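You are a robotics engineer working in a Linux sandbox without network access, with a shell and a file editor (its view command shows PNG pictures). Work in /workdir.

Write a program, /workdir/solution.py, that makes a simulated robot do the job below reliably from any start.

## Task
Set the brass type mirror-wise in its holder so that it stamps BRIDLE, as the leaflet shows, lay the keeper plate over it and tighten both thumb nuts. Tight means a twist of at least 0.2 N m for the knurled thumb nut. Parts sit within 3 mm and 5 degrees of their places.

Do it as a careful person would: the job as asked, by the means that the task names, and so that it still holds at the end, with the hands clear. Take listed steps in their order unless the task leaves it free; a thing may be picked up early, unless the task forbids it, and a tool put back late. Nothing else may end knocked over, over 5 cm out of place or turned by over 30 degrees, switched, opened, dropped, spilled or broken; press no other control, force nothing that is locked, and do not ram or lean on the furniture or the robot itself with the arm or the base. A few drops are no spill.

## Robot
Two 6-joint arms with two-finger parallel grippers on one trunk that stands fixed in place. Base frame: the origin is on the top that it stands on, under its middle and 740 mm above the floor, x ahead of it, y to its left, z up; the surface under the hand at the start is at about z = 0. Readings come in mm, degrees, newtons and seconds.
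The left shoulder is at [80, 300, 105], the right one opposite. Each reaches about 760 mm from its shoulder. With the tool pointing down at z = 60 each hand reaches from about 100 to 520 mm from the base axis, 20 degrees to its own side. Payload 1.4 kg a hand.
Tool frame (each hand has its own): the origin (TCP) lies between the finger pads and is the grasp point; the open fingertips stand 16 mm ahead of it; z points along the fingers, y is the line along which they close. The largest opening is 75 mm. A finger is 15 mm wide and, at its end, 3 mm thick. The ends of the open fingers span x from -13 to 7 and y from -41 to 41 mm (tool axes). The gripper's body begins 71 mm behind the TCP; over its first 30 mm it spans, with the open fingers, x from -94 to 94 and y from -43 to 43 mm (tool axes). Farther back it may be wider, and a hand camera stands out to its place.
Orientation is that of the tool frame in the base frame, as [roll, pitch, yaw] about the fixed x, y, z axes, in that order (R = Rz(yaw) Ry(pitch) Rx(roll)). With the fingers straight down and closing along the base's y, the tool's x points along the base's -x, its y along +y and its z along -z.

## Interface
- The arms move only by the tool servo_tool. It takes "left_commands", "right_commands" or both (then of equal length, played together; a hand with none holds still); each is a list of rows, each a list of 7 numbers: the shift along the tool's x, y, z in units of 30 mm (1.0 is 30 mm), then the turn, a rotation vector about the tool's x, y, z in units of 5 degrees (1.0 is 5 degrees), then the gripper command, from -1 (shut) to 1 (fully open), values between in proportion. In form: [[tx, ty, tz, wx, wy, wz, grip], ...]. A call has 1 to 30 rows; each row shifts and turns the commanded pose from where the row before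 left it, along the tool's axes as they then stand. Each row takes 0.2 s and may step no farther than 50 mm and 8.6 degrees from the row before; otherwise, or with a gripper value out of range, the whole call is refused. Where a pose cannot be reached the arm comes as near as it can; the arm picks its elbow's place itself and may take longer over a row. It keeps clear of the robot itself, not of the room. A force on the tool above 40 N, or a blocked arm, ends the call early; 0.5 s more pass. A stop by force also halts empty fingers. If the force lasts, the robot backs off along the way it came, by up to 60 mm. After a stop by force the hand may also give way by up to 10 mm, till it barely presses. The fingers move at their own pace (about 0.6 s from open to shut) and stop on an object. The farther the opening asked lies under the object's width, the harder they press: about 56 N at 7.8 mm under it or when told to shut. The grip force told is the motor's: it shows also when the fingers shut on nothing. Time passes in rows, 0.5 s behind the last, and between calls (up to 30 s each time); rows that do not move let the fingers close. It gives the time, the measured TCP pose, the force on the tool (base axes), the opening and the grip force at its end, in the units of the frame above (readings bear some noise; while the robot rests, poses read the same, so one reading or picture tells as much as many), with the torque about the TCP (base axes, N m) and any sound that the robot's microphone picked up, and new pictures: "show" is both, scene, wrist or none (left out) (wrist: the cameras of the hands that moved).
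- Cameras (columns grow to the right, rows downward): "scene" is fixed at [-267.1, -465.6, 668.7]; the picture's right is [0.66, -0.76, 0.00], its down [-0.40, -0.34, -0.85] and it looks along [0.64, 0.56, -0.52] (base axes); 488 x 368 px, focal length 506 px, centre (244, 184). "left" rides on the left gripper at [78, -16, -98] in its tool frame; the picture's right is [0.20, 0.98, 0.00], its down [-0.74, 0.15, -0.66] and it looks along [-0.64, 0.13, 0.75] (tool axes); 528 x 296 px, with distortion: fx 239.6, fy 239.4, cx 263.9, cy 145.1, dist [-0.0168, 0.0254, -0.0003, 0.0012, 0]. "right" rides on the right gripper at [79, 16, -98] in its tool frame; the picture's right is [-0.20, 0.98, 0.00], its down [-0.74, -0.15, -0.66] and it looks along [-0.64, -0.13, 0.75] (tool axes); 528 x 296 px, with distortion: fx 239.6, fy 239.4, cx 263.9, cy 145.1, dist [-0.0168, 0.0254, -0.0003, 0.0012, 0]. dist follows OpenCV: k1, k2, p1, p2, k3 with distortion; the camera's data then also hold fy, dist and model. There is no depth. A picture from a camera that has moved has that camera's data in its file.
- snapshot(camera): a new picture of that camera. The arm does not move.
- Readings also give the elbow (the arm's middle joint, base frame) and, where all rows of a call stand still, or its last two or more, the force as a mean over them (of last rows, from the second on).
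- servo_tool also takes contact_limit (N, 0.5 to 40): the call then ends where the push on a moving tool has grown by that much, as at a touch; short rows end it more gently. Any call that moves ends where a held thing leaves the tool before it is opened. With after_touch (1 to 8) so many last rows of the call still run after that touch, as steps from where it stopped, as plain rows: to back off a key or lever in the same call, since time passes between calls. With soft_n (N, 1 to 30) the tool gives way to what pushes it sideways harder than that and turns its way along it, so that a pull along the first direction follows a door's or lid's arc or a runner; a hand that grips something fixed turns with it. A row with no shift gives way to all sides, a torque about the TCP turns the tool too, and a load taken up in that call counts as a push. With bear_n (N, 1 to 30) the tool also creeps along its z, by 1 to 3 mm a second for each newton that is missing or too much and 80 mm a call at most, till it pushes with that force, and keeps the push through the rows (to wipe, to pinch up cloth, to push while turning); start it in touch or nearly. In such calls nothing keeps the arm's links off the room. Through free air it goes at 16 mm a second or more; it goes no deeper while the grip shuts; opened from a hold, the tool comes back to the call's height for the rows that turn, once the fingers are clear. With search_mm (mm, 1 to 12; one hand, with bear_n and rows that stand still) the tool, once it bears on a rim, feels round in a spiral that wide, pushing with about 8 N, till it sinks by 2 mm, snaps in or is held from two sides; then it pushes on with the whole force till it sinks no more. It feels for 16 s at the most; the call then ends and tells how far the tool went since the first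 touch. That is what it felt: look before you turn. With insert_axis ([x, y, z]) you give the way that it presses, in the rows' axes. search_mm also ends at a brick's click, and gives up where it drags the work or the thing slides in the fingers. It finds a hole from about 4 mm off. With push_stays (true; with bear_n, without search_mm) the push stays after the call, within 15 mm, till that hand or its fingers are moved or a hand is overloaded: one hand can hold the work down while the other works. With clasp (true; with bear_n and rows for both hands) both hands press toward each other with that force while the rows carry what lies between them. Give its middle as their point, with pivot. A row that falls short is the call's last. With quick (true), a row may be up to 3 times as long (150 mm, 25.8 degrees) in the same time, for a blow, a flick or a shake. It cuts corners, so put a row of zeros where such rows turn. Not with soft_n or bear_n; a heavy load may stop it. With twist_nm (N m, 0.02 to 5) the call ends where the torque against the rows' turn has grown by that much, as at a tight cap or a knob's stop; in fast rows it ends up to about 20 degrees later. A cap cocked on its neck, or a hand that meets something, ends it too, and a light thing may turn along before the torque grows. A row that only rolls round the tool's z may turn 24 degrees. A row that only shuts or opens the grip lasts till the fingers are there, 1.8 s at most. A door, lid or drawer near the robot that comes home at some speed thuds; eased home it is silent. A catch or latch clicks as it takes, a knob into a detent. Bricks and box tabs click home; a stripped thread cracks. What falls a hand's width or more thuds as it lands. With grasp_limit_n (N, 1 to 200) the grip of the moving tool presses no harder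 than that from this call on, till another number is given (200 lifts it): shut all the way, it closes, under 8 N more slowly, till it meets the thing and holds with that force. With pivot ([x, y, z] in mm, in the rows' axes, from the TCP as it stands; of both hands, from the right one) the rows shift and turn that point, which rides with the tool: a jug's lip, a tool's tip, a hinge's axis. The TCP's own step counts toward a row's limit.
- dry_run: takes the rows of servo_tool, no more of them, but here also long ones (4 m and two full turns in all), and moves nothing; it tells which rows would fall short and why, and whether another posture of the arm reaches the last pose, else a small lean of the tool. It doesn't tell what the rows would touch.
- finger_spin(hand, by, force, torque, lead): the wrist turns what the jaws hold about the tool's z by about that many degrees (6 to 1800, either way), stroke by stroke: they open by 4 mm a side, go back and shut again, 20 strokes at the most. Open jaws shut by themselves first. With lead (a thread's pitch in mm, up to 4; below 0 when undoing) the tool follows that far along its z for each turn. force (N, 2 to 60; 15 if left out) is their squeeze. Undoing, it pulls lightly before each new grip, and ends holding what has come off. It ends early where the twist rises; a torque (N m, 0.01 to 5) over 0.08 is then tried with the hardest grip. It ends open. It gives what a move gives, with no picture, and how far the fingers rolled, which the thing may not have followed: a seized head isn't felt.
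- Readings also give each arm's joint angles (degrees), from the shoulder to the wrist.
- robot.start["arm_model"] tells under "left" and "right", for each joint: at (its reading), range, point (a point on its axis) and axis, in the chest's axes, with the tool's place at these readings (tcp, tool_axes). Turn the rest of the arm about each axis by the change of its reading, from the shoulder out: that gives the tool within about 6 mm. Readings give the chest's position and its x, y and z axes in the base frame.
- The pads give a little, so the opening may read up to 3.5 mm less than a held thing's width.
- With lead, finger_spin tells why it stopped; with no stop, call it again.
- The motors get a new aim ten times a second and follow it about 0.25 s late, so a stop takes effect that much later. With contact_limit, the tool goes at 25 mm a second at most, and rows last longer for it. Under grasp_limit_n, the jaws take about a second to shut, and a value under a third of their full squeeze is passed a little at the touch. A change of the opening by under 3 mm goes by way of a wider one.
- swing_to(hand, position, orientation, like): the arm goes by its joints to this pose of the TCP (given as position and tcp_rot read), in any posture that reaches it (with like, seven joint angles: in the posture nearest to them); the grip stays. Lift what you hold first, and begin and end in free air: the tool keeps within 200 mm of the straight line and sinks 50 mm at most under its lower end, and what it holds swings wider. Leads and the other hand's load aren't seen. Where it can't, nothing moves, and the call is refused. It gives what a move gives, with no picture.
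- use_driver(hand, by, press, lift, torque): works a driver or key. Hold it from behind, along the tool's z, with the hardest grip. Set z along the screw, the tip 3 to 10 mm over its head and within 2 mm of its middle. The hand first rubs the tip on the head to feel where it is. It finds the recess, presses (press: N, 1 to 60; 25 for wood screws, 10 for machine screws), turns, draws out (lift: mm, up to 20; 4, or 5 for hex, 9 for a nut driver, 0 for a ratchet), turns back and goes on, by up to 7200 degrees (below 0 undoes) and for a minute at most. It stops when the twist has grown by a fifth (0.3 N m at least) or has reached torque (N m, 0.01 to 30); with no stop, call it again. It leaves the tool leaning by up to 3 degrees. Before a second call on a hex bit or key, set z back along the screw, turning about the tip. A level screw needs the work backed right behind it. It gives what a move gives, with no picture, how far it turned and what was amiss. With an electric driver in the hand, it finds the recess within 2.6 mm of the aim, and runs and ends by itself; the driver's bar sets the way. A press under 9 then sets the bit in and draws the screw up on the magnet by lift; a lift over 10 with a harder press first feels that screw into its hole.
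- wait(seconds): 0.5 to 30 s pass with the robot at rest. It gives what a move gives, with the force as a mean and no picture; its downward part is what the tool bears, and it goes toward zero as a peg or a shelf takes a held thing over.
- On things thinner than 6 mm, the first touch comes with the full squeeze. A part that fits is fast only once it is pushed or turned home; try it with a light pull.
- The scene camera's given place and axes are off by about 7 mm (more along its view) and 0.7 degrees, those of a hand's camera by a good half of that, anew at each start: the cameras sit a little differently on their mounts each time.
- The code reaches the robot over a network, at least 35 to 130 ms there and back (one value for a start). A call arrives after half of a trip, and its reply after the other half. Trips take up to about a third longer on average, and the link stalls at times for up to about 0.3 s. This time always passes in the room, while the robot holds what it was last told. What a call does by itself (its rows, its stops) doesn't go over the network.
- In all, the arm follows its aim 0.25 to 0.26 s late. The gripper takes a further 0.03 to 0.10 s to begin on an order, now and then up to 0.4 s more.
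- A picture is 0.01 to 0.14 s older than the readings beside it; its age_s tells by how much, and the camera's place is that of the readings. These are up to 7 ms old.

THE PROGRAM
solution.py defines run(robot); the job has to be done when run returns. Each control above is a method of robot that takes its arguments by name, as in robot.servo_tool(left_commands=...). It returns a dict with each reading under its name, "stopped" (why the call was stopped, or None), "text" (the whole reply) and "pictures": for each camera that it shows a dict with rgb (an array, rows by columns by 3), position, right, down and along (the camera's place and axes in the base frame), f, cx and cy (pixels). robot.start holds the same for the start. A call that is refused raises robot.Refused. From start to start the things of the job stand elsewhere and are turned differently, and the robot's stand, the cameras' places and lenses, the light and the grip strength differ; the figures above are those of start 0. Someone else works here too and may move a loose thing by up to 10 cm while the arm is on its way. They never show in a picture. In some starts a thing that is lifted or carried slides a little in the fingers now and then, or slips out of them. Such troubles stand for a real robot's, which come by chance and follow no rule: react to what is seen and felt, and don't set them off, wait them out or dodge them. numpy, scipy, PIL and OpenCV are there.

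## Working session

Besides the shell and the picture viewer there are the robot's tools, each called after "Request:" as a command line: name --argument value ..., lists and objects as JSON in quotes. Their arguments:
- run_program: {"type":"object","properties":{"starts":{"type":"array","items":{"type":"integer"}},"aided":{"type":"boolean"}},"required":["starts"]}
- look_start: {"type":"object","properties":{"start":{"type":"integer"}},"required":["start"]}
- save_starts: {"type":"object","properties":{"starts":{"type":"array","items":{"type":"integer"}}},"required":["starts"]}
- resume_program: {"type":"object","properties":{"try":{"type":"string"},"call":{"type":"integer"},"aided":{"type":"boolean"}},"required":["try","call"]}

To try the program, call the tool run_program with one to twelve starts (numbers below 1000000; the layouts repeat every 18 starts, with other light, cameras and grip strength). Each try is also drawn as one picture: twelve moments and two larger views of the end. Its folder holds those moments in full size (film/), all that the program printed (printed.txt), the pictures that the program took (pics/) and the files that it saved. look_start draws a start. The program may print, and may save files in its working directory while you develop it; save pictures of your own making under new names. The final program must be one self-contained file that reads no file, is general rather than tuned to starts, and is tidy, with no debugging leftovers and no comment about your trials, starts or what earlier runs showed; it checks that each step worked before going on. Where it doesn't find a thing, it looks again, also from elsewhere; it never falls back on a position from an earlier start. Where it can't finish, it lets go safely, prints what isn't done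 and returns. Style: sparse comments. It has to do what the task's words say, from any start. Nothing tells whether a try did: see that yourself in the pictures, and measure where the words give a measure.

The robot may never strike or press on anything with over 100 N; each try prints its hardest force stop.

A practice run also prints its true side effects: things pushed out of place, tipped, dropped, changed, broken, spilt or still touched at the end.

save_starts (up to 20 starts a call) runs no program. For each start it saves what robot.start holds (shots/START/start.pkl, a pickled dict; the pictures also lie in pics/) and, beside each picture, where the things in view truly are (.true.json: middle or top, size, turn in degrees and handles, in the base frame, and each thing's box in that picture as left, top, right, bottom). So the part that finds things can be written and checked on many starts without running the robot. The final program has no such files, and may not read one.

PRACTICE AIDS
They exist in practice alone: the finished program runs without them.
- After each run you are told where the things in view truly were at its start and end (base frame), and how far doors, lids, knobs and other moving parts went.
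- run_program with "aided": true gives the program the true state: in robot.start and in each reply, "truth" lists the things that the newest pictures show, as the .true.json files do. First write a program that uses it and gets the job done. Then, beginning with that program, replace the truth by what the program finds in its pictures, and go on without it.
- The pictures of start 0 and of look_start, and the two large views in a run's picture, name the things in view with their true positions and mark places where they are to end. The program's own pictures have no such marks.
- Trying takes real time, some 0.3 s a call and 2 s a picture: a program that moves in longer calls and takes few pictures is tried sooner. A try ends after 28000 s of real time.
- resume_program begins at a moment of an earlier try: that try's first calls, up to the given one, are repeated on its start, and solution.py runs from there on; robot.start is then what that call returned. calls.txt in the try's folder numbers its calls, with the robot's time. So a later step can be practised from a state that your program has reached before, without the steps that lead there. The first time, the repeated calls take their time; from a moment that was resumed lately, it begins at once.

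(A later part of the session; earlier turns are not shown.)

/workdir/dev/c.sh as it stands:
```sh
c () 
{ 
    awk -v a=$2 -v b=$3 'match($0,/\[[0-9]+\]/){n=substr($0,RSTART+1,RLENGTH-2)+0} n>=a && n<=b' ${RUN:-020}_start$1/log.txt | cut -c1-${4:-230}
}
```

```bash
cd /workdir; cat src/a_geom.py; cat src/b_shapes.py
```

```text
"""Sets the brass type mirror-wise in its holder, lays the keeper plate over it and tightens both thumb nuts.

The hand cameras fit models of the parts to their pictures. One Kalman filter keeps the parts' poses together with
each arm's kinematic errors, so the arms calibrate themselves as they work. Lengths are in mm, angles in degrees.
"""
import copy
import functools
import itertools

import cv2
import numpy as np
from scipy.spatial.transform import Rotation

WORD = 'BRIDLE'


class Setback(Exception):
    """A step did not work; the job takes stock and goes on."""


# ---------------------------------------------------------------- geometry

norm = np.linalg.norm
UP, DOWN = np.array([0, 0, 1.]), np.diag([-1., 1., -1.])


def rot(axis, angle):
    c, s = np.cos(np.radians(angle)), np.sin(np.radians(angle))
    i, j = {'x': (1, 2), 'y': (2, 0), 'z': (0, 1)}[axis]
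    R = np.eye(3)
    R[i, i], R[i, j], R[j, i], R[j, j] = c, -s, s, c
    return R


def pose(p=(0, 0, 0), R=np.eye(3)):
    T = np.eye(4)
    T[:3, :3], T[:3, 3] = R, p
    return T


def inv(T):
    return pose(-T[:3, :3].T @ T[:3, 3], T[:3, :3].T)


def carry(T, points):
    return np.asarray(points, float) @ T[:3, :3].T + T[:3, 3]


def turn(vector):
    return cv2.Rodrigues(np.radians(np.asarray(vector, float)))[0]


def turn_of(T):
    return np.degrees(Rotation.from_matrix(T[:3, :3]).as_rotvec())


def twist(d):
    return pose(d[:3], turn(d[3:]))


def twist_of(T):
    return np.r_[T[:3, 3], turn_of(T)]


def adjoint(T):
    R, A = T[:3, :3], np.zeros((6, 6))
    A[:3, :3], A[3:, 3:], A[:3, 3:] = R, R, np.radians(np.cross(T[:3, 3], R.T).T)
    return A


def shifted(T, by):
    return pose(T[:3, 3] + by, T[:3, :3])


def raised(T, dz):
    return shifted(T, (0, 0, dz))


def swung(T, R, centre):
    return pose(centre + R @ (T[:3, 3] - centre), R @ T[:3, :3])


def azimuth(vector):
    return np.degrees(np.arctan2(vector[1], vector[0]))


def heading(T):
    return azimuth(T[:, 0])


def tilt(T):
    return np.degrees(np.arccos(np.clip(T[2, 2], -1, 1)))


def flat(x, y, z, yaw):
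    return pose((x, y, z), rot('z', yaw))


def wrap(angle):
    return (angle + 180) % 360 - 180


def grid(*axes):
    return np.stack(np.meshgrid(*axes, indexing='ij'), -1).reshape(-1, len(axes)).astype(float)


def attitudes(steepest, spins, step=22.5):
    """Rotations spread evenly over all tilts up to the steepest."""
    return [rot('z', way) @ rot('y', angle) @ rot('z', spin) for angle in np.arange(0, steepest + 1, step) for spin in spins
            for way in np.linspace(0, 360, max(1, round(360 * np.sin(np.radians(angle)) / step)), endpoint=False)]


def segment_distance(points, a, b):
    along = np.clip((points - a) @ (b - a) / norm(b - a) ** 2, 0, 1)
    return norm(points - a - np.outer(along, b - a), axis=1)


# ---------------------------------------------------------------- arm kinematics

Q_MIN = np.array([-148., -88, 2, -88, 2, -118])
Q_MAX = np.array([173., 118, 175, 88, 178, 118])
Q_HOME = np.array([0., 26, 75, 80, 90, 0])
Q_PARK = np.array([-25., -8, 102, 78, 90, 0])
SHOULDER, UPPER_ARM, FOREARM, WRIST = 20., 264., np.array([245., 0, 60]), np.array([0, 0, -74.])
TOOL_OFFSET = np.array([44., 0, 166.3])


def arm_base(side):
    return np.array([60., 300 * side, 105])


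def links(q, side):
    """Elbow point, wrist frame and tool frame; side is 1 for the left arm and -1 for the right."""
    plane = rot('z', -side * q[0])
    elbow = arm_base(side) + plane @ ((SHOULDER, 0, 0) + rot('y', q[1])[:, 2] * UPPER_ARM)
    pitch = plane @ rot('y', q[1] + q[2] + q[3] - 180)
    wrist = elbow + plane @ rot('y', q[1] + q[2] - 90) @ FOREARM + pitch @ WRIST
    R = pitch @ rot('x', side * (q[4] - 90)) @ rot('z', side * q[5]) @ DOWN
    return elbow, pose(wrist, pitch), pose(wrist + R @ TOOL_OFFSET, R)


def forward(q, side):
    return links(q, side)[2]


def inverse(T, side):
    wrist = T[:3, 3] - T[:3, :3] @ TOOL_OFFSET - arm_base(side)
    M = rot('z', -azimuth(wrist)) @ T[:3, :3] @ DOWN
    pitch, roll, spin = np.degrees([np.arctan2(M[0, 2], M[2, 2]), np.arcsin(np.clip(-M[1, 2], -1, 1)),
                                    np.arctan2(M[1, 0], M[1, 1])])
    tip = np.array([np.hypot(*wrist[:2]) - SHOULDER, 0, wrist[2]]) - rot('y', pitch) @ WRIST
    fore = norm(FOREARM)
    cosine = (tip @ tip - UPPER_ARM ** 2 - fore ** 2) / (2 * UPPER_ARM * fore)
    if abs(cosine) > 1:
        return None
    bend = np.arccos(cosine)
    q2 = np.degrees(np.arctan2(tip[0], tip[2]) - np.arctan2(fore * np.sin(bend), UPPER_ARM + fore * cosine))
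    q3 = np.degrees(bend + np.arctan2(FOREARM[2], FOREARM[0]))
    return np.array([-side * azimuth(wrist), q2, q3, pitch + 180 - q2 - q3, 90 + side * roll, side * spin])


def in_range(q, margin):
    return q is not None and (q > Q_MIN + margin).all() and (q < Q_MAX - margin).all() and q[2] > 26 + margin


ARM_DOUBT = np.r_[1, 1, 1, 3, 3, 3, 5, 5, 5, .5, .5, 1, 1, .7, .7, 3, 3, 5, .35, .35, .35, .6, .6, .6, .2, .2, .2]
MOUNT, PLAY = slice(15, 21), slice(21, 27)


class Calibration:
    """An arm's errors: joint offsets, shift and tilt of its base, sag, the camera's mount, and local play."""

    def __init__(self, side, drawn_mount, errors):
        self.side, self.drawn_mount, self.errors = side, drawn_mount, errors
        home, moved = (forward(Q_HOME + dq, side)[:3, 3] for dq in (0, errors[:6]))
        self.base = swung(pose(errors[6:9] + home - moved), turn((*errors[9:11], 0)), home)
        self.mount, self.play = drawn_mount @ twist(errors[MOUNT]), twist(errors[PLAY])

    def changed(self, by):
        return Calibration(self.side, self.drawn_mount, self.errors + by)

    def offsets(self, q):
        upper, fore, pitch, roll = np.sin(np.radians([q[1], q[1] + q[2] - 14, q[1:4].sum() - 180, q[4] - 90]))
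        return self.errors[:6] + np.r_[0, self.errors[11:15] * (upper + fore / 2 - .9, fore - 1, pitch, roll), 0]

    def tool(self, q):
        return self.base @ forward(q + self.offsets(q), self.side) @ self.play

    def camera(self, q):
        return self.tool(q) @ self.mount

    def joints(self, T, margin=3.0):
        """The joint readings that put the true tool at T, or None."""
        true = inverse(inv(self.base) @ T @ inv(self.play), self.side)
        if not in_range(true, margin - 2):
            return None
        q = true - self.offsets(true - self.errors[:6])
        return q if in_range(q, margin) else None

    def camera_slopes(self, q):
        back = inv(self.camera(q))
        return np.array([twist_of(back @ self.changed(.01 * d).camera(q)) / .01 for d in np.eye(len(self.errors))]).T
# ---------------------------------------------------------------- shapes of the parts

BOARD, BOARD_CENTRE, BOARD_SIZE = 9.0, np.array([0, 35]), np.array([400, 280])
POCKET_FLOOR, POCKET_RIM, PLATE_SEAT, STUD_TOP, TYPE_TOP = 10.0, 19.2, 19.8, 37.0, 44.0
PLATE_REST, PLATE_THICK, STUD_SPACING = 9.5, 8.0, 100.0
NUT_START, NUT_SEAT, PITCH = 34.0, 28.0, 1.0
LEAFLET_LEAN = 62


def line(a, b, step=2.0, trim=1.0):
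    """Edge samples: rows of point and direction."""
    a, b = np.array(a, float), np.array(b, float)
    length = norm(b - a)
    n = max(1, round((length - 2 * trim) / step))
    along = trim + (np.arange(n) + .5) / n * (length - 2 * trim)
    return np.c_[a + np.outer(along / length, b - a), np.tile((b - a) / length, (n, 1))]


def frame(x, y, z, step=2.0, trim=1.0):
    corners = [(x, y, z), (-x, y, z), (-x, -y, z), (x, -y, z)]
    return [line(corners[i - 1], corners[i], step, trim) for i in range(4)]


def posts(x, y, z0, z1, step=2.0):
    return [line((a * x, b * y, z0), (a * x, b * y, z1), step) for a in (1, -1) for b in (1, -1)]


def ring(x, z, radius, n):
    t = np.arange(n) * 2 * np.pi / n
    return np.c_[x + radius * np.cos(t), radius * np.sin(t), np.full(n, z), -np.sin(t), np.cos(t), np.zeros(n)]


def box(x, y, z0, z1, at=0.0):
    return (at - x, -y, z0), (at + x, y, z1)


def walls(outer, inner, z0, z1):
    (X, Y), (x, y) = outer, inner
    return [((x, -Y, z0), (X, Y, z1)), ((-X, -Y, z0), (-x, Y, z1)),
            ((-X, y, z0), (X, Y, z1)), ((-X, -Y, z0), (X, -y, z1))]


class Shape:
    """Edges to look for and boxes that fill the part; cylinders are (x, radius, bottom, top, with rims)."""

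    def __init__(self, edges, boxes, cylinders=(), step=10):
        self.edges, self.boxes, self.cylinders = np.vstack([np.zeros((0, 6)), *edges]), np.array(boxes, float), cylinders
        self.lo, self.hi = self.boxes[:, 0].min(0), self.boxes[:, 1].max(0)
        self.centre, self.long = (self.lo + self.hi) / 2, self.hi[0] > 100
        self.points = np.vstack([grid(*[np.linspace(a, b, 2 + int((b - a) // step)) for a, b in zip(*corners)])
                                 for corners in self.boxes])

    def outline(self, eye):
        rows = [self.edges]
        for x, radius, z0, z1, rims in self.cylinders:
            away = eye[:2] - (x, 0)
            spread = np.arccos(min(1, radius / (norm(away) + 1e-6)))
            for t in np.arctan2(away[1], away[0]) + np.array([spread, -spread]):
                foot = (x + radius * np.cos(t), radius * np.sin(t))
                rows.append(line((*foot, z0), (*foot, z1)))
            if rims:
                near, far = (z0, z1) if eye[2] > z1 else (z1, z0)
                rim = ring(x, far, radius, 44)
                rim[((rim[:, :2] - (x, 0)) * (eye[:2] - rim[:, :2])).sum(1) > 0, 2] = near
                rows.append(rim)
        rows = np.vstack(rows)
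        return rows[~self.hides(rows[:, :3], eye, -0.45)]

    def hides(self, points, eye, grow):
        ray = eye - points
        ray[np.abs(ray) < 1e-6] = 1e-6
        a = (self.boxes[:, None, 0] - grow - points) / ray
        b = (self.boxes[:, None, 1] + grow - points) / ray
        enter, leave = np.minimum(a, b).max(2), np.maximum(a, b).min(2)
        return ((leave > np.maximum(enter, 0)) & (enter < 1)).any(0)

    def distance(self, points):
        out = np.maximum(self.boxes[:, None, 0] - points, points - self.boxes[:, None, 1])
        return (norm(np.maximum(out, 0), axis=2) + np.minimum(out.max(2), 0)).min(0)


def bow(x, top, bottom, width):
    """A bowl that leaves the stem at top and comes back to it at bottom."""
    t = np.linspace(0, np.pi, 13)
    arc = np.c_[x - width * np.sin(t), (top + bottom) / 2 + (top - bottom) / 2 * np.cos(t)]
    return [(5.8, top), *arc, (5.8, bottom)]


STEM = [(5.8, -7.2), (5.8, 7.2)]
STROKES = {
    'B': [STEM, bow(.5, 7.2, .4, 4.9), bow(-.5, .4, -7.2, 5.1)],
    'R': [STEM, bow(0, 7.2, -.5, 5), [(-.6, -1.2), (-5.5, -7)]],
    'I': [[(0, -7.2), (0, 7.2)], [(-2.9, 7.2), (2.9, 7.2)], [(-2.9, -7.2), (2.9, -7.2)]],
    'D': [STEM, bow(1, 7.2, -7.2, 6.7)],
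    'L': [STEM, [(5.8, -7.2), (-5.7, -7.2)]],
    'E': [STEM, [(5.8, 7.2), (-5.7, 7.2)], [(5.8, 0), (-2.8, 0)], [(5.8, -7.2), (-5.7, -7.2)]],
    'H': [STEM, [(-5.8, -7.2), (-5.8, 7.2)], [(-5.8, 0), (5.8, 0)]],
    'P': [STEM, bow(-.5, 7.2, -1.2, 5.2)],
    'T': [[(0, -7.2), (0, 7.2)], [(-5.8, 7.2), (5.8, 7.2)]],
}
FACE_HEIGHT, FACE_PITCH = 33.7, 0.65
FACE_X, FACE_Y = np.arange(-13, 14) * FACE_PITCH, np.arange(-14, 15) * FACE_PITCH


def draw_letter(strokes):
    """The mirrored letter at 10 pixels a millimetre, centred on pixel 110."""
    image = np.zeros((221, 221), np.uint8)
    for stroke in strokes:
        for a, b in zip(np.array(stroke[:-1], float), np.array(stroke[1:], float)):
            d = (b - a) / norm(b - a) * 1.4
            n, cap = np.array([-d[1], d[0]]), d if norm(b - a) > 3 else d / 3
            corners = np.array([a - cap + n, b + cap + n, b + cap - n, a - cap - n])
            cv2.fillConvexPoly(image, np.round(corners * 10 + 110).astype(np.int32), 1)
    return image


def letter_edges(image):
    rows = []
    for contour in cv2.findContours(image, cv2.RETR_LIST, cv2.CHAIN_APPROX_NONE)[0]:
        p = (contour[:, 0] - 110) / 10
        d = np.roll(p, -6, 0) - np.roll(p, 6, 0)
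        keep = np.flatnonzero(norm(d, axis=1) > 1.15)[::20]
        rows += [(*p[i], FACE_HEIGHT, *(d[i] / norm(d[i])), 0) for i in keep]
    return np.array(rows)


def letter_template(image):
    soft = cv2.GaussianBlur(image.astype(np.float32), (0, 0), 6)
    return soft[np.ix_(np.round(FACE_Y * 10 + 110).astype(int), np.round(FACE_X * 10 + 110).astype(int))]


def block_shape(extra=()):
    x, y, shoulder, neck, face = 9.8, 15.8, 9.7, 10.8, 31.5
    edges = frame(x, y, 0) + frame(x, neck, face) + posts(x, neck, shoulder, face) + posts(x, y, 0, shoulder)
    for s in (1, -1):
        edges += [line((-x, s * y, shoulder), (x, s * y, shoulder))]
        edges += [line((a, s * neck, shoulder), (a, s * y, shoulder)) for a in (x, -x)]
    return Shape(edges + list(extra), [box(10, 16, 0, 9.8), box(10, 11, 0, 31.6), box(7, 8, 0, 33.8)], step=12)


LETTERS = {name: draw_letter(strokes) for name, strokes in STROKES.items()}
TEMPLATES = {name: letter_template(image) for name, image in LETTERS.items()}
BLOCKS = {name: block_shape([letter_edges(image)]) for name, image in LETTERS.items()}
PLAIN_BLOCK = block_shape()
HOLDER = Shape(frame(118, 28.9, POCKET_RIM, 3) + frame(118, 28.9, 0, 4) + posts(118, 28.9, 0, POCKET_RIM)
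               + frame(61.5, 16.75, POCKET_RIM, 3) + frame(61.5, 16.75, POCKET_FLOOR, 4),
               [box(118, 29, 0, POCKET_FLOOR)] + walls((118, 29), (61.5, 16.75), 0, POCKET_RIM)
               + [box(2.1, 2.1, 0, STUD_TOP, x) for x in (STUD_SPACING, -STUD_SPACING)],
               [(x, 2.8, POCKET_RIM + 1, STUD_TOP - 2, False) for x in (STUD_SPACING, -STUD_SPACING)], step=30)
PLATE = Shape(frame(115.75, 22.6, 7.9, 3, 6) + frame(115.75, 22.6, 0, 3, 6) + frame(62.3, 12.7, 7.9, 3)
              + frame(62.3, 12.7, 0, 3) + [ring(x, 7.9, 4.3, 14) for x in (STUD_SPACING, -STUD_SPACING)],
              walls((116, 22.9), (62.3, 12.6), 0, PLATE_THICK), step=20)
RESTS = Shape([edge + (x, 0, 0, 0, 0, 0) for x in (80, -80) for z in (0, 9.8) for edge in frame(6, 30, z, 3)],
              [box(6, 30, 0, 9.8, x) for x in (80, -80)], step=20)
NUT = Shape([ring(0, 11.5, 3.1, 10)], [box(12.3, 4, 0, 11.6), box(4, 12.3, 0, 11.6), box(9.1, 9.1, 0, 11.6)],
            [(0, 13, 0, 11.5, True)], step=30)
LEAFLET = Shape([line((-210, 2, 0), (210, 2, 0), 6)] + [line((x, 2, 0), (x, 200, 0), 6) for x in (210, -210)],
                [((-210, 0, -130), (210, 297, 0))], step=500)
POLE = Shape([], [box(50, 50, 0, 100), box(30, 30, 0, 600)], step=500)
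PLINTH = Shape([], [box(40, 100, -105, -35)], step=500)
UNKNOWN = Shape([], [box(20, 20, 0, 44)])

# The hand in the tool frame. A finger's section at each z: its back edge in x and its thickness.
FINGERTIP = 16.0
FINGER = [(FINGERTIP, -7, 2.6), (8, -14, 4.1), (0, -21, 5.5), (-11, -30, 7.5), (-26, -43, 14), (-42, -62, 20.6),
          (-53, -94, 26), (-66, -94, 26)]


def finger_points(opening, side, sections):
    return np.array([(x, side * (opening / 2 + y), z) for z, back, thick in sections
                     for x in np.linspace(back, 7, 2 + int((7 - back) // (6 if z > -20 else 20))) for y in (0, thick)])


@functools.lru_cache(None)
def hand_points(opening):
    z, back, thick = np.array(FINGER[::-1]).T
    sections = [(h, np.interp(h, z, back), np.interp(h, z, thick)) for h in (*range(16, -21, -4), -30, -42, -53)]
    return np.vstack([finger_points(opening, side, sections) for side in (1, -1)])


def arm_balls(q, side):
    """Balls (centre, radius) round the forearm, the wrist, the hand's body and its camera."""
    elbow, wrist, T = links(q, side)
    hand = [(-44, 0, -130), *grid((-64, -20), (-30, 30), (-85,)), (80, -16 * side, -98), (30, 0, -115)]
    return np.c_[np.r_[np.linspace(elbow, carry(wrist, -WRIST), 5)[:-1] + (0, 0, 20),
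                       carry(wrist, [(0, 0, 0), (45, 0, 0), (35, 0, 45), -WRIST]), carry(T, hand)],
                 (55,) * 4 + (44,) * 4 + (42, 33, 33, 33, 33, 28, 25)]


def finger_shape(opening):
    rows = np.vstack([line((7, 2.63, 16), (7, 7.48, -10.8), 2.5), line((7, 7.48, -10.8), (7, 20.57, -42), 2.5, 3),
                      line((7, 0, 16), (-6.8, 0, 16)), line((-6.8, 0, 16), (-53.2, 2.5, -38), 4, 3),
                      line((7, 0, 16), (7, 2.63, 16), .8, .5)])
    rows[:, 1] += opening / 2
    return Shape([rows, rows * (1, -1, 1, 1, -1, 1)], [box(.1, .1, 0, .1)])
```

```bash
cd /workdir; cat dev/wrap.py; cat dev/x9.py; cd runs; . ../dev/c.sh; c 105 420 530 200
```

```text
# ---- development wrapper
import pickle, time, sys, os, traceback
np.set_printoptions(precision=2, suppress=True, linewidth=200)
def tname(t):
    n = t['name']
    return n.split()[2].upper() if 'letter' in n else 'nut' if 'nut' in n else 'plate' if 'plate' in n else 'holder' if 'holder' in n else 'leaflet' if 'leaflet' in n else None
LIMIT = 3600
import builtins
LOG = None
def say(*a, **k): builtins.print(*a, file=LOG, flush=True)
def print(*a, **k):
    if LOG: say(f'>>>> [{REC.n}]', *a)
    builtins.print(f'[{REC.n}]' if REC else '', *a)
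class Recorder:
    def __init__(s, robot):
        s.robot, s.start, s.Refused, s.n, s.truth = robot, robot.start, robot.Refused, 0, {}
        s.f = open('log.pkl', 'wb'); s.keep('start', {}, robot.start); s.t0 = time.time(); s.inside = 0
    def keep(s, name, kw, r):
        pickle.dump((name, kw, dict(r, real=time.time())), s.f); s.f.flush()
        if r.get('pictures'): s.fresh = r.get('truth') or []
    def __getattr__(s, name):
        def call(**kw):
            if time.time() - s.t0 > LIMIT: raise SystemError('dev time limit')
            t = time.time(); r = getattr(s.robot, name)(**kw); s.inside += time.time() - t; s.n += 1; s.keep(name, kw, r)
            if r.get('stopped'): say(f'   [{s.n}] stopped:', r['stopped'])
            extra = [k for k in r if not k.startswith(('left_', 'right_', 'chest', 'left joints', 'right joints')) and k not in ('stopped', 'text', 'pictures', 'truth', 'time_s')]
            if extra: say(f'   [{s.n}] extra:', {k: r[k] for k in extra})
            return r
        return call
def truth_errors(world, truth, arm):
    out = []
    for th in world.things:
        if th.misses: out.append(th.name + '!' * th.misses)
        if th.seen != world.pictures: continue
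        c = [t for t in truth if tname(t) == th.name or th.name == 'block' and 'letter' in t['name']]; W = th.where()
        if th.name == 'leaflet' or not c: out.append(f'{th.name}@{W[0,3]:.0f},{W[1,3]:.0f},{heading(W):.0f}'); continue
        P = carry(W, th.shape.centre)
        t = min(c, key=lambda t: norm(np.array(t['centre'][:2]) - P[:2])); d = P - t['centre']
        a = 0 if th.name == 'nut' else wrap(heading(W) - t['yaw'])
        if th.name in 'IH' or not th.small: a = wrap(2 * a) / 2
        out.append(f"{th.name}{'*' if th.hand else ''} {d[0]:.1f},{d[1]:.1f},{d[2]:.1f},{a:.0f}")
    return ' | '.join(out) + (' hints ' + ' '.join(f'{k[0]}{s[0]:.0f},{s[1]:.0f}' for k, s in world.hints) if world.hints else '')
REC = None
_init = Sighting.__init__
def _logged(self, world, arm, picture):
    pickle.dump((REC.n, dump_world(world), arm.name, picture, REC.fresh), REC.g); REC.g.flush()
    t = time.time(); _init(self, world, arm, picture)
    say(f'  [{REC.n}] pic {world.pictures} {arm.name[0]} {time.time() - t:.1f}s', truth_errors(world, REC.fresh, arm))
Sighting.__init__ = _logged
SHAPES = dict(BLOCKS, holder=HOLDER, plate=PLATE, nut=NUT, leaflet=LEAFLET, rests=RESTS, block=PLAIN_BLOCK)
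def dump_world(w):
    plain = lambda o, drop: {k: v for k, v in vars(o).items() if k not in drop}
    return pickle.dumps(dict(world=plain(w, ('arms', 'things')),
        arms=[dict(plain(a, ('robot', 'world', 'lens', 'model', 'held', 'reply')), lens=vars(a.lens), model=(a.side, a.model.drawn_mount, a.model.errors)) for a in w.arms],
        things=[dict(plain(t, ('shape', 'hand')), hand=t.hand and w.arms.index(t.hand)) for t in w.things]))
def load_world(data, robot=None):
    d = pickle.loads(data); w = World(); vars(w).update(d['world'])
    for a in d['arms']:
        arm = Arm.__new__(Arm); vars(arm).update(a, robot=robot, world=w, held=None); arm.lens = Lens.__new__(Lens); vars(arm.lens).update(a['lens']); arm.model = Calibration(*a['model']); w.arms.append(arm)
    for t in d['things']:
        th = Thing(t['name'], SHAPES[t['name']], t['pose'], t['slot']); vars(th).update(t); th.hand = None if t['hand'] is None else w.arms[t['hand']]
        if th.hand: th.hand.held = th
        w.things.append(th)
    return w
def checkpoint(job, label=''):
    state = {k: v for k, v in vars(job).items() if k not in ('world', 'arms', 'left', 'right')}
    pickle.dump((dump_world(job.world), state), open(f'cp{REC.n}.pkl', 'wb')); say(f'== checkpoint {REC.n} {label}')
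def restore(path, robot):
    data, state = pickle.load(open(path, 'rb')); job = Job.__new__(Job); vars(job).update(state)
    job.world = load_world(data, robot); job.arms = job.world.arms
    for a in job.arms:
        a.read(robot.start)
        if not hasattr(a, 'aim'): a.aim = a.reading
    return job
def begin(robot):
    global REC, LOG
    LOG = open('log.txt', 'w')
    REC = Recorder(robot); REC.g = open('sight.pkl', 'wb'); REC.fresh = robot.start.get('truth') or []
    return REC
def finish():
    print(f'calls {REC.n} real {time.time() - REC.t0:.0f}s of which robot {REC.inside:.0f}s')

VERBOSE = True
_move = Arm.move
def _lmove(self, T, stride=20.0, **o):
    e0 = self.error(T); r = _move(self, T, stride, **o)
    if VERBOSE: say(f'    [{REC.n}] move', e0, '->', self.error(T), 'F', self.force, o or '')
    return r
Arm.move = _lmove
def traced(cls, name, show=lambda *a, **k: ''):
    f = getattr(cls, name)
    def g(self, *a, **k):
        if REC is None: return f(self, *a, **k)
        say(f'[{REC.n}] {name}', show(*a, **k)); t = time.time() - REC.inside; r = f(self, *a, **k); t = time.time() - REC.inside - t
        if t > 3: say(f'   ({name} computed {t:.0f}s)')
        return r
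    setattr(cls, name, g)
traced(Handler, 'pick', lambda t, a, g: f'{t.name} {a.name} at {t.pose[:2,3]} grasp {turn_of(g.pose @ pose(R=DOWN)).round()} cost {g.cost}')
traced(Handler, 'set_aside', lambda a, w: f'{w[:2,3]} {heading(w):.0f}')
traced(Handler, 'choose_grasp')
def held_state(arm):
    th, h = arm.held, arm.world.get('holder')
    if not th: return ''
    T = inv(h.pose) @ th.where()
    return f'{th.name} {T[:3, 3]} rot {np.r_[turn_of(T @ flat(0, 0, 0, -heading(T)))[:2], heading(T)]}'
_press = Arm.press
def _lpress(self, targets, *a, **o):
    r = _press(self, targets, *a, **o)
    if VERBOSE: say(f'    [{REC.n}] press ->', held_state(self), 'F', self.force, 'M', self.moment, o or '')
    return r
Arm.press = _lpress
traced(Handler, 'move_aside', lambda t: f'{t.name} {t.centre()} tilt {tilt(t.pose):.0f}')
traced(Scout, 'examine', lambda k, s, f: f'{k} {s}')
traced(Sighting, 'salvage', lambda e, k, s: f'{k} {s}')
traced(Job, 'check_row')
traced(Job, 'work_down')

def tr(kind):
    return [(t['centre'], t['yaw'], t['tilt']) for t in REC.fresh if tname(t) == kind]
traced(Job, 'plan_stroke')

def records(path):
    out = []
    with open(path, 'rb') as f:
        while True:
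            try: out.append(pickle.load(f))
            except Exception: return out
def restore_at(run, n, robot, cp):
    """The job as it was at the picture taken in call n."""
    job = restore(f'/workdir/runs/{run}/{cp}.pkl', robot)
    rec = next(r for r in records(f'/workdir/runs/{run}/sight.pkl') if r[0] == n)
    job.world = load_world(rec[1], robot); job.arms = job.world.arms
    for a in job.arms: a.read(robot.start)
    return job
LIMIT = 5000
_insist = Job.insist
def _linsist(self, step, *a):
    say(f'==== [{REC.n}] {step.__name__} {a} t={time.time() - REC.t0:.0f}')
    r = _insist(self, step, *a); checkpoint(self, f'{step.__name__} {a}')
    h = next((t for t in REC.fresh if tname(t) == 'holder'), None)
    if h: say('     true', h['centre'], h['yaw'], [(tname(t), *carry(inv(flat(*h['centre'][:2], 0, h['yaw'])), t['centre']).round(1).tolist(), t['yaw'], t['tilt']) for t in REC.fresh if tname(t) not in (None, 'leaflet', 'holder') and norm(np.array(t['centre'][:2]) - h['centre'][:2]) < 105])
    return r
Job.insist = _linsist
_stroke = Job.stroke
def _lstroke(arm, aim, first, last):
    r = _stroke(arm, aim, first, last); say(f'   stroke {first}..{last} ->', r, 'M', arm.moment[2], 'open', arm.opening, 'err', arm.error(aim(r[0]))); return r
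Job.stroke = staticmethod(_lstroke)
_call = Arm.call
def _lcall(self, **kw):
    try: return _call(self, **kw)
    finally:
        for l in self.reply['text'].split('\n'):
            if 'sound' in l or 'hear' in l: say(f'   [{REC.n}]', l)
Arm.call = _lcall
_run = run
def run(robot):
    robot = begin(robot)
    try: _run(robot)
    except Exception: traceback.print_exc(file=sys.stdout); traceback.print_exc(file=LOG)
    finish()
    [421] move [ 0.    0.   54.75  0.    0.    0.  ] -> [ 1.73 -1.16  7.28 -0.4  -0.99  0.02] F [-0.7  0.1 -2.7] 
    [422] move [0.   0.   8.37 0.   0.   0.  ] -> [-0.32  0.61  1.4   0.   -0.09  0.03] F [-0.8 -0.3 -2.4] 
  [424] pic 98 l 0.3s leaflet@582,91,-91 | R -0.1,7.4,-0.5,-1 | D 0.6,7.6,-0.5,-1 | rests@335,145,-91 | B -0.6,7.3,-0.6,-1 | L 0.8,7.7,-0.6,-1 | I -0.7,7.5,-0.6,-1 | E 1.3,8.2,-0.6,-1 | plate* 0.3,6.3
    [425] move [ -2.68  -3.21 -19.52   0.64   0.01  -0.28] -> [ 2.22  0.04  1.48 -0.06 -0.3  -0.25] F [ 0.8 -0.4 -1.3] 
    [426] move [ 2.22  0.04  1.48 -0.06 -0.3  -0.25] -> [ 1.58  0.41  2.43 -0.25 -0.31 -0.17] F [-1.2  0.1 -2. ] 
    [427] move [ 1.58  0.41  2.43 -0.25 -0.31 -0.17] -> [ 0.1  -0.03  1.76 -0.1  -0.01  0.05] F [-0.2  1.  -1.5] 
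  [428] pic 99 l 0.7s leaflet@582,91,-91 | R 0.3,7.5,-0.5,-0 | D 0.6,7.6,-0.5,-1 | rests@335,145,-91 | B -0.5,7.3,-0.6,-1 | L 0.8,7.7,-0.6,-1 | I -0.6,7.5,-0.6,-1 | E 1.3,8.2,-0.6,-1 | plate* 0.6,6.6,
    [429] move [ 0.89  0.6  -2.14 -0.08 -0.49  0.06] -> [ 0.67  0.59 -1.23 -0.08 -0.49  0.06] F [-0.8  0.8 -0.8] 
    [430] move [ 0.67  0.59 -1.23 -0.08 -0.49  0.06] -> [-1.12 -0.12  2.45 -0.1   0.27  0.1 ] F [ 3.1 -0.8 -0.8] 
    [431] move [-1.12 -0.12  2.45 -0.1   0.27  0.1 ] -> [-0.34  0.01  3.   -0.19  0.18  0.12] F [ 0.7 -0.2 -2.2] 
    [432] move [-0.34  0.01  3.   -0.19  0.18  0.12] -> [-0.57 -0.18  0.84 -0.15 -0.12 -0.27] F [ 2.6 -0.2 -1.8] 
[432] work_down 
    [433] press -> plate [ 0.2   0.3  37.68] rot [ 0.09 -0.33  0.17] F [ 0.3  0.1 -1.9] M [ 0.03  0.01 -0.01] 
    [434] press -> plate [ 0.21  0.27 32.45] rot [ 0.28 -0.32  0.13] F [ 1.3  0.  -1.4] M [0.02 0.01 0.05] 
    [435] press -> plate [ 1.06  0.19 28.46] rot [ 0.47 -0.42  0.08] F [ 2.3 -0.2 -0.9] M [ 0.    0.05 -0.03] 
    [436] press -> plate [ 1.07  0.17 25.22] rot [ 0.57 -0.52  0.1 ] F [ 0.2 -0.1 -1.1] M [0.11 0.   0.03] 
    [437] press -> plate [ 0.86  0.13 23.94] rot [ 0.67 -0.51  0.03] F [ 0.  -0.6 -0.2] M [ 0.06 -0.04  0.04] 
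    [438] press -> plate [ 1.5  -0.11 24.5 ] rot [ 0.21 -0.7  -0.06] F [ 0.1 -0.2 -1.8] M [-0.03  0.01  0.02] 
    [439] press -> plate [ 0.34  0.26 23.56] rot [ 0.3  -0.7   0.07] F [-3.3  0.4  1.4] M [ 0.02 -0.07  0.11] 
    [440] press -> plate [ 1.84 -0.61 24.21] rot [ 0.11 -0.73  0.1 ] F [-2.7  0.  -2.4] M [-0.01 -0.03 -0.01] 
    [441] press -> plate [ 1.33 -0.23 24.08] rot [ 0.4  -0.82  0.18] F [-1.4  0.6  0.6] M [ 0.14 -0.05  0.04] 
    [442] press -> plate [ 2.17 -0.79 23.99] rot [ 0.39 -0.52 -0.08] F [-3.3  0.1 -1.3] M [-0.06  0.   -0.04] 
    [443] press -> plate [ 0.78  0.05 23.81] rot [ 0.39 -0.52  0.12] F [0.2 0.7 0.5] M [ 0.13 -0.05  0.07] 
    [444] press -> plate [ 1.47 -0.2  25.4 ] rot [ 0.69 -1.08 -0.06] F [-1.8  0.4 -1.6] M [-0.03 -0.01 -0.02] 
    [445] press -> plate [ 1.14 -0.11 24.  ] rot [ 0.51 -1.08 -0.02] F [ 0.3 -0.7 -1.6] M [-0.03  0.04  0.04] 
    [446] press -> plate [ 1.77 -0.3  25.43] rot [ 0.4  -0.81 -0.02] F [ 2.4 -1.  -1.1] M [-0.02  0.07  0.02] 
    [448] move [ 0.    0.   34.84  0.    0.    0.  ] -> [ 0.54 -0.61  2.02 -0.09 -0.36 -0.06] F [ 0.3  0.1 -2.7] 
  [449] pic 100 l 0.5s leaflet@582,91,-91 | R 0.0,7.5,-0.5,-1 | D 0.5,7.6,-0.6,-1 | rests@335,145,-91 | B -0.6,7.2,-0.6,-1 | L 0.8,7.7,-0.6,-1 | I 0.3,7.5,-0.6,-1 | E 1.2,8.1,-0.7,-1 | plate* 0.3,6.4,
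    [450] move [ 1.19 -0.05 -9.62 -0.5  -0.44 -0.07] -> [ 1.05 -0.02 -4.65  0.24  0.16  0.22] F [ 2.3 -0.1 -0.9] 
    [451] move [ 1.05 -0.02 -4.65  0.24  0.16  0.22] -> [ 0.25  0.17 -2.65  0.33  0.44  0.33] F [ 0.1 -0.3 -0.4] 
    [452] move [ 0.25  0.17 -2.65  0.33  0.44  0.33] -> [-0.1   0.24 -1.46  0.09  0.43 -0.1 ] F [ 0.9 -0.5 -1.3] 
  [453] pic 101 l 0.2s leaflet@582,91,-91 | R -0.0,7.5,-0.4,-1 | D 0.5,7.6,-0.5,-1 | rests@335,145,-91 | B -0.6,7.3,-0.5,-1 | L 0.7,7.8,-0.6,-1 | I 0.3,7.5,-0.6,-1 | E 1.2,8.1,-0.7,-1 | plate* 0.7,6.8
    [454] move [-0.17  0.44 -5.23 -0.01  0.23 -0.04] -> [-0.   -0.65 -0.24 -0.13 -0.42 -0.01] F [-1.3 -0.1 -2. ] 
    [455] move [-0.   -0.65 -0.24 -0.13 -0.42 -0.01] -> [-0.17  0.48  1.9  -0.01 -0.13  0.  ] F [-0.8 -0.3 -2. ] 
    [456] move [-0.17  0.48  1.9  -0.01 -0.13  0.  ] -> [-0.69 -0.04  1.49 -0.01 -0.13 -0.1 ] F [-0.5  0.7 -2.1] 
    [457] move [-0.69 -0.04  1.49 -0.01 -0.13 -0.1 ] -> [-0.5  -0.15  2.02 -0.02 -0.13  0.  ] F [ 0.3  0.  -0.8] 
    [458] move [-0.5  -0.15  2.02 -0.02 -0.13  0.  ] -> [-0.5  -0.15  1.92 -0.02 -0.13  0.  ] F [ 0.3 -0.1 -2.6] 
[458] work_down 
    [459] press -> plate [ 0.12  0.24 35.23] rot [0.35 0.01 0.07] F [ 2.7  0.7 -1.6] M [0.04 0.06 0.05] 
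    [460] press -> plate [ 0.32  0.09 29.27] rot [ 0.64 -0.09  0.06] F [ 1.2 -0.2 -0.6] M [0.04 0.02 0.02] 
    [461] press -> plate [-0.54  0.42 25.79] rot [ 0.83 -0.1   0.23] F [ 0.6 -1.4 -0.5] M [0.01 0.02 0.06] 
    [462] press -> plate [-0.11  0.34 24.53] rot [ 0.93 -0.19  0.15] F [-0.4 -0.6 -0.3] M [ 0.16 -0.01 -0.02] 
    [463] press -> plate [ 0.74 -0.16 24.42] rot [ 0.93 -0.1   0.07] F [ 1.9 -0.8 -2.1] M [ 0.    0.02 -0.03] 
    [464] press -> plate [ 0.41  0.59 23.66] rot [ 1.02 -0.09  0.1 ] F [ 0.3 -0.3  0.1] M [ 0.05  0.05 -0.01] 
    [465] press -> plate [ 0.09  0.49 24.27] rot [ 0.55 -0.12  0.33] F [ 2.9 -0.4 -0.9] M [0.01 0.05 0.01] 
    [466] press -> plate [ 1.04  0.29 23.7 ] rot [ 0.65 -0.21  0.15] F [ 0.9 -0.2  1.7] M [ 0.17 -0.04  0.02] 
    [467] press -> plate [ 1.47  0.94 24.63] rot [ 0.93 -0.2   0.05] F [ 5.3 -0.4 -1.2] M [-0.07  0.03  0.  ] 
    [468] press -> plate [ 1.89  0.62 23.41] rot [ 0.84 -0.31  0.1 ] F [ 0.5 -0.6  1.6] M [ 0.16 -0.03  0.  ] 
    [469] press -> plate [ 0.68 -0.18 25.48] rot [ 1.14 -0.67  0.06] F [-1.1  0.4 -2.2] M [-0.01  0.02  0.06] 
    [470] press -> plate [ 1.11 -0.4  24.66] rot [ 1.05 -0.69  0.12] F [-0.1 -0.3 -1.2] M [-0.01  0.02 -0.02] 
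    [471] press -> plate [ 0.66  0.43 26.51] rot [ 0.85 -0.31  0.2 ] F [-0.7 -0.6 -2.2] M [0.02 0.   0.02] 
    [473] move [ 0.    0.   32.28  0.    0.    0.  ] -> [ 1.28 -0.16  0.54 -0.01 -0.06  0.13] F [ 2.6 -1.1 -1.4] 
  [474] pic 102 l 0.4s leaflet@582,91,-91 | R -0.1,7.7,-0.5,-1 | D 0.4,7.8,-0.7,-1 | rests@335,145,-91 | B -0.6,7.5,-0.5,-1 | L 0.6,7.9,-0.8,-1 | I 0.2,7.7,-0.7,-1 | E 1.1,8.3,-0.9,-1 | plate* 0.2,6.3
    [475] move [  1.34   0.3  -10.46  -0.56   0.59  -0.19] -> [ 0.98  0.26 -6.38 -0.07  0.61 -0.23] F [-1.5  0.8 -2. ] 
    [476] move [ 0.98  0.26 -6.38 -0.07  0.61 -0.23] -> [-0.4  -0.19 -0.68  0.16  0.17  0.18] F [-3.2  0.7 -2.2] 
  [477] pic 103 l 0.2s leaflet@582,91,-91 | R 0.0,7.8,-0.4,-1 | D 0.6,7.9,-0.6,-1 | rests@335,145,-91 | B -0.5,7.5,-0.4,-1 | L 0.8,8.0,-0.7,-1 | I 0.4,7.8,-0.6,-1 | E 1.2,8.3,-0.9,-1 | plate* 0.4,6.1,
    [478] move [ 0.13  0.46 -4.79  0.11  0.18  0.24] -> [-0.07  0.87  0.25 -0.07 -0.29  0.2 ] F [ 2.8 -0.9 -1.1] 
    [479] move [-0.07  0.87  0.25 -0.07 -0.29  0.2 ] -> [-0.82 -0.03  3.14  0.06 -0.19 -0.12] F [ 1.7 -0.6 -1.6] 
    [480] move [-0.82 -0.03  3.14  0.06 -0.19 -0.12] -> [-0.6   0.3   2.61  0.06 -0.1  -0.06] F [ 0.8 -1.  -1.6] 
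    [481] move [-0.6   0.3   2.61  0.06 -0.1  -0.06] -> [ 0.39 -0.22  0.8   0.05 -0.09 -0.06] F [ 0.1 -0.1 -2. ] 
[481] work_down 
    [482] press -> plate [ 0.89  0.2  38.7 ] rot [ 0.39 -0.14 -0.07] F [ 0.8  0.2 -2. ] M [-0.02 -0.01  0.02] 
    [483] press -> plate [ 0.12  0.73 35.56] rot [ 0.68 -0.24  0.03] F [-0.3 -0.1 -2.4] M [0.02 0.02 0.02] 
    [484] press -> plate [ 0.53  0.44 34.23] rot [ 0.68 -0.23 -0.07] F [ 0.6 -0.7 -1.3] M [ 0.04  0.04 -0.04] 
    [485] press -> plate [ 1.03  0.11 31.86] rot [ 0.3  -0.16 -0.01] F [ 0.7  0.4 -1.5] M [-0.01  0.02  0.06] 
    [486] press -> plate [ 1.21 -0.19 27.84] rot [ 0.5  -0.26 -0.05] F [ 0.2 -1.  -1.6] M [-0.02  0.03 -0.02] 
    [487] press -> plate [ 0.67 -0.12 25.68] rot [ 0.6  -0.25 -0.01] F [ 0.7  0.  -1.3] M [-0.02  0.03  0.  ] 
    [488] press -> plate [ 1.8   0.11 25.26] rot [ 0.23 -0.26 -0.15] F [ 0.4  0.  -1.3] M [ 0.09  0.02 -0.03] 
    [489] press -> plate [ 0.72  0.2  23.62] rot [ 0.42 -0.24 -0.18] F [1.1 0.5 0.4] M [ 0.03 -0.05 -0.03] 
    [490] press -> plate [ 1.88  0.38 23.8 ] rot [ 0.59  0.03 -0.17] F [ 1.8 -0.2 -0.6] M [-0.06 -0.01  0.04] 
    [491] press -> plate [ 1.98  0.37 23.31] rot [ 0.6  -0.06 -0.18] F [-0.5  0.4  1. ] M [ 0.14 -0.06  0.11] 
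    [492] press -> plate [ 0.54  0.77 25.19] rot [ 0.7  -0.38  0.21] F [-1.3  0.2 -1.8] M [0.03 0.05 0.03] 
    [493] press -> plate [ 1.05  0.66 23.7 ] rot [ 0.61 -0.37  0.08] F [-0.6  0.3 -1.5] M [-0.06  0.    0.04] 
    [494] press -> plate [ 1.16 -0.04 24.9 ] rot [ 0.52 -0.17 -0.03] F [-1.4  1.1 -2.4] M [-0.01 -0.03  0.01] 
    [496] move [ 0.    0.   34.98  0.    0.    0.  ] -> [ 1.04  1.18  1.51 -0.07 -0.24  0.1 ] F [ 0.3  0.6 -2.3] 
  [497] pic 104 l 0.3s leaflet@582,91,-91 | R -0.1,7.5,-0.5,-1 | D 0.4,7.6,-0.7,-1 | rests@335,145,-91 | B -0.6,7.3,-0.5,-1 | L 0.6,7.8,-0.8,-1 | I 0.2,7.5,-0.7,-1 | E 1.0,8.1,-1.0,-1 | plate* 0.5,6.0
>>>> [497] Setback: the plate did not go down over the type.
[497] set_aside [335.27 145.17] -91
  [499] pic 105 l 0.2s holder 0.3,7.7,-0.8,-1 | rests@335,145,-91 | L 0.7,7.8,-0.8,-1 | E 1.1,8.1,-0.9,-1 | plate* 0.4,8.7,1.1,-1
    [500] move [ -1.    -0.48 -40.65  -0.16   0.68   0.21] -> [ 0.67  0.36 -4.66  0.09  0.11 -0.07] F [-0.1  0.6 -2.2] {'contact_limit': 22}
    [501] move [ 0.67  0.36 -6.66  0.09  0.11 -0.07] -> [-0.69  0.2  -0.6   0.09  0.2  -0.21] F [-0.1 -0.6 -0.2] 
    [502] move [ 0.    0.   -5.15  0.    0.    0.  ] -> [ 0.05  1.16 -3.82  0.09  0.19  0.23] F [-2.3  0.3  2.2] {'contact_limit': 14}
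    [505] move [ 0.    0.   44.12  0.    0.    0.  ] -> [-1.3  -0.38  3.61 -0.01 -0.12 -0.05] F [-2.2  0.2 -0.9] 
  [507] pic 106 l 0.3s holder 0.2,7.8,-1.0,-1 | leaflet@582,91,-91 | R -0.2,7.7,-0.8,-1 | D 0.4,7.8,-0.8,-1 | B -0.6,7.4,-0.7,-1 | L 0.6,7.9,-0.9,-1 | I 0.2,7.7,-0.8,-1 | E 1.0,8.1,-1.1,-1
[507] check_row 
  [509] pic 107 l 0.2s holder 0.4,7.9,-1.1,-1 | leaflet@582,91,-91 | R 0.0,7.8,-0.9,-1 | D 0.6,7.9,-0.9,-1 | B -0.4,7.6,-0.8,-1 | L 0.8,8.1,-1.0,-1 | I 0.4,7.8,-0.9,-1 | E 1.2,8.2,-1.1,-1
[509] choose_grasp 
[509] pick plate left at [336.15 144.51] grasp [-31.   0. 177.] cost 41.0865478914382
  [511] pic 108 l 0.3s holder 0.5,7.9,-1.0,-1 | L 0.9,8.1,-1.0,-1 | E 1.2,8.2,-1.1,-1 | plate 0.6,9.6,-0.5,-1
    [512] move [ 2.1  -0.32  6.38  0.21 -1.16  0.81] -> [ 0.12 -2.16  1.17 -0.26 -0.16 -0.44] F [ 1.8 -1.   0.9] 
    [513] move [  0.12  -2.16 -36.38  -0.26  -0.16  -0.44] -> [-1.35  0.81 -3.7  -0.09  0.39 -0.16] F [-0.5  1.6  0.7] {'contact_limit': 22}
    [514] move [-1.35  0.81 -8.7  -0.09  0.39 -0.16] -> [ 1.37  0.79  0.88 -0.05 -0.16  0.45] F [-0.4 -0.1  0.5] 
    [515] move [ 1.37  0.79  0.88 -0.05 -0.16  0.45] -> [ 0.56  0.24  0.59 -0.02 -0.16  0.05] F [-0.4 -0.6 -0.4] 
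    [517] move [ 0.   0.  46.5  0.   0.   0. ] -> [ 2.47 -1.69  6.05 -0.39 -1.17 -0.05] F [ 0.2  0.9 -3.1] 
    [518] move [0.   0.   6.97 0.   0.   0.  ] -> [-0.46 -0.29  0.11 -0.01  0.1  -0.04] F [-0.6 -0.6 -2.5] 
  [520] pic 109 l 0.3s leaflet@582,91,-91 | R -0.1,7.6,-0.8,-1 | D 0.5,7.7,-0.9,-1 | rests@335,145,-91 | B -0.5,7.4,-0.7,-1 | L 0.8,7.9,-1.0,-1 | I 0.3,7.6,-0.9,-1 | E 1.1,8.0,-1.1,-1 | plate* 0.6,7.3
    [521] move [ -2.69  -2.9  -15.62   0.18   1.1   -0.59] -> [ 1.72 -2.24  4.54 -0.59 -0.89 -0.18] F [ 1.4 -0.5 -2.4] 
    [522] move [ 1.72 -2.24  4.54 -0.59 -0.89 -0.18] -> [ 1.03  0.4   3.86 -0.43 -0.41  0.28] F [-1.8  0.7 -2.2] 
    [523] move [ 1.03  0.4   3.86 -0.43 -0.41  0.28] -> [-0.89  0.51  1.16 -0.22  0.24  0.07] F [ 1.6  0.2 -2.2] 
  [524] pic 110 l 0.2s leaflet@582,91,-91 | R -0.1,7.6,-0.8,-1 | D 0.5,7.7,-0.8,-1 | rests@335,145,-91 | B -0.5,7.4,-0.7,-1 | L 0.7,7.9,-1.0,-1 | I 0.3,7.6,-0.8,-1 | E 1.1,8.0,-1.1,-1 | plate* 0.0,7.9
    [525] move [-0.34  0.66 -2.65 -0.29  0.39  0.07] -> [ 0.01  0.67 -2.65  0.11  0.12  0.03] F [-0.8  0.3 -0.9] 
    [526] move [ 0.01  0.67 -2.65  0.11  0.12  0.03] -> [-0.21  0.24 -1.24  0.1   0.12  0.03] F [ 0.1 -0.6 -1.8] 
    [527] move [-0.21  0.24 -1.24  0.1   0.12  0.03] -> [ 0.38  0.25 -0.25  0.11  0.12  0.03] F [ 0.8 -0.6 -1.8] 
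[527] work_down 
    [528] press -> plate [ 0.66 -0.22 36.35] rot [ 0.12 -0.11 -0.03] F [ 0.4 -1.  -1.3] M [0.   0.01 0.01] 
    [529] press -> plate [ 0.63 -0.18 28.2 ] rot [ 0.22 -0.12 -0.01] F [ 3.1  0.4 -1.3] M [0.04 0.06 0.03] 
    [530] press -> plate [ 0.7  -0.03 19.35] rot [ 0.31 -0.13  0.02] F [1.8 0.1 1.2] M [ 0.14 -0.04  0.03] 
```

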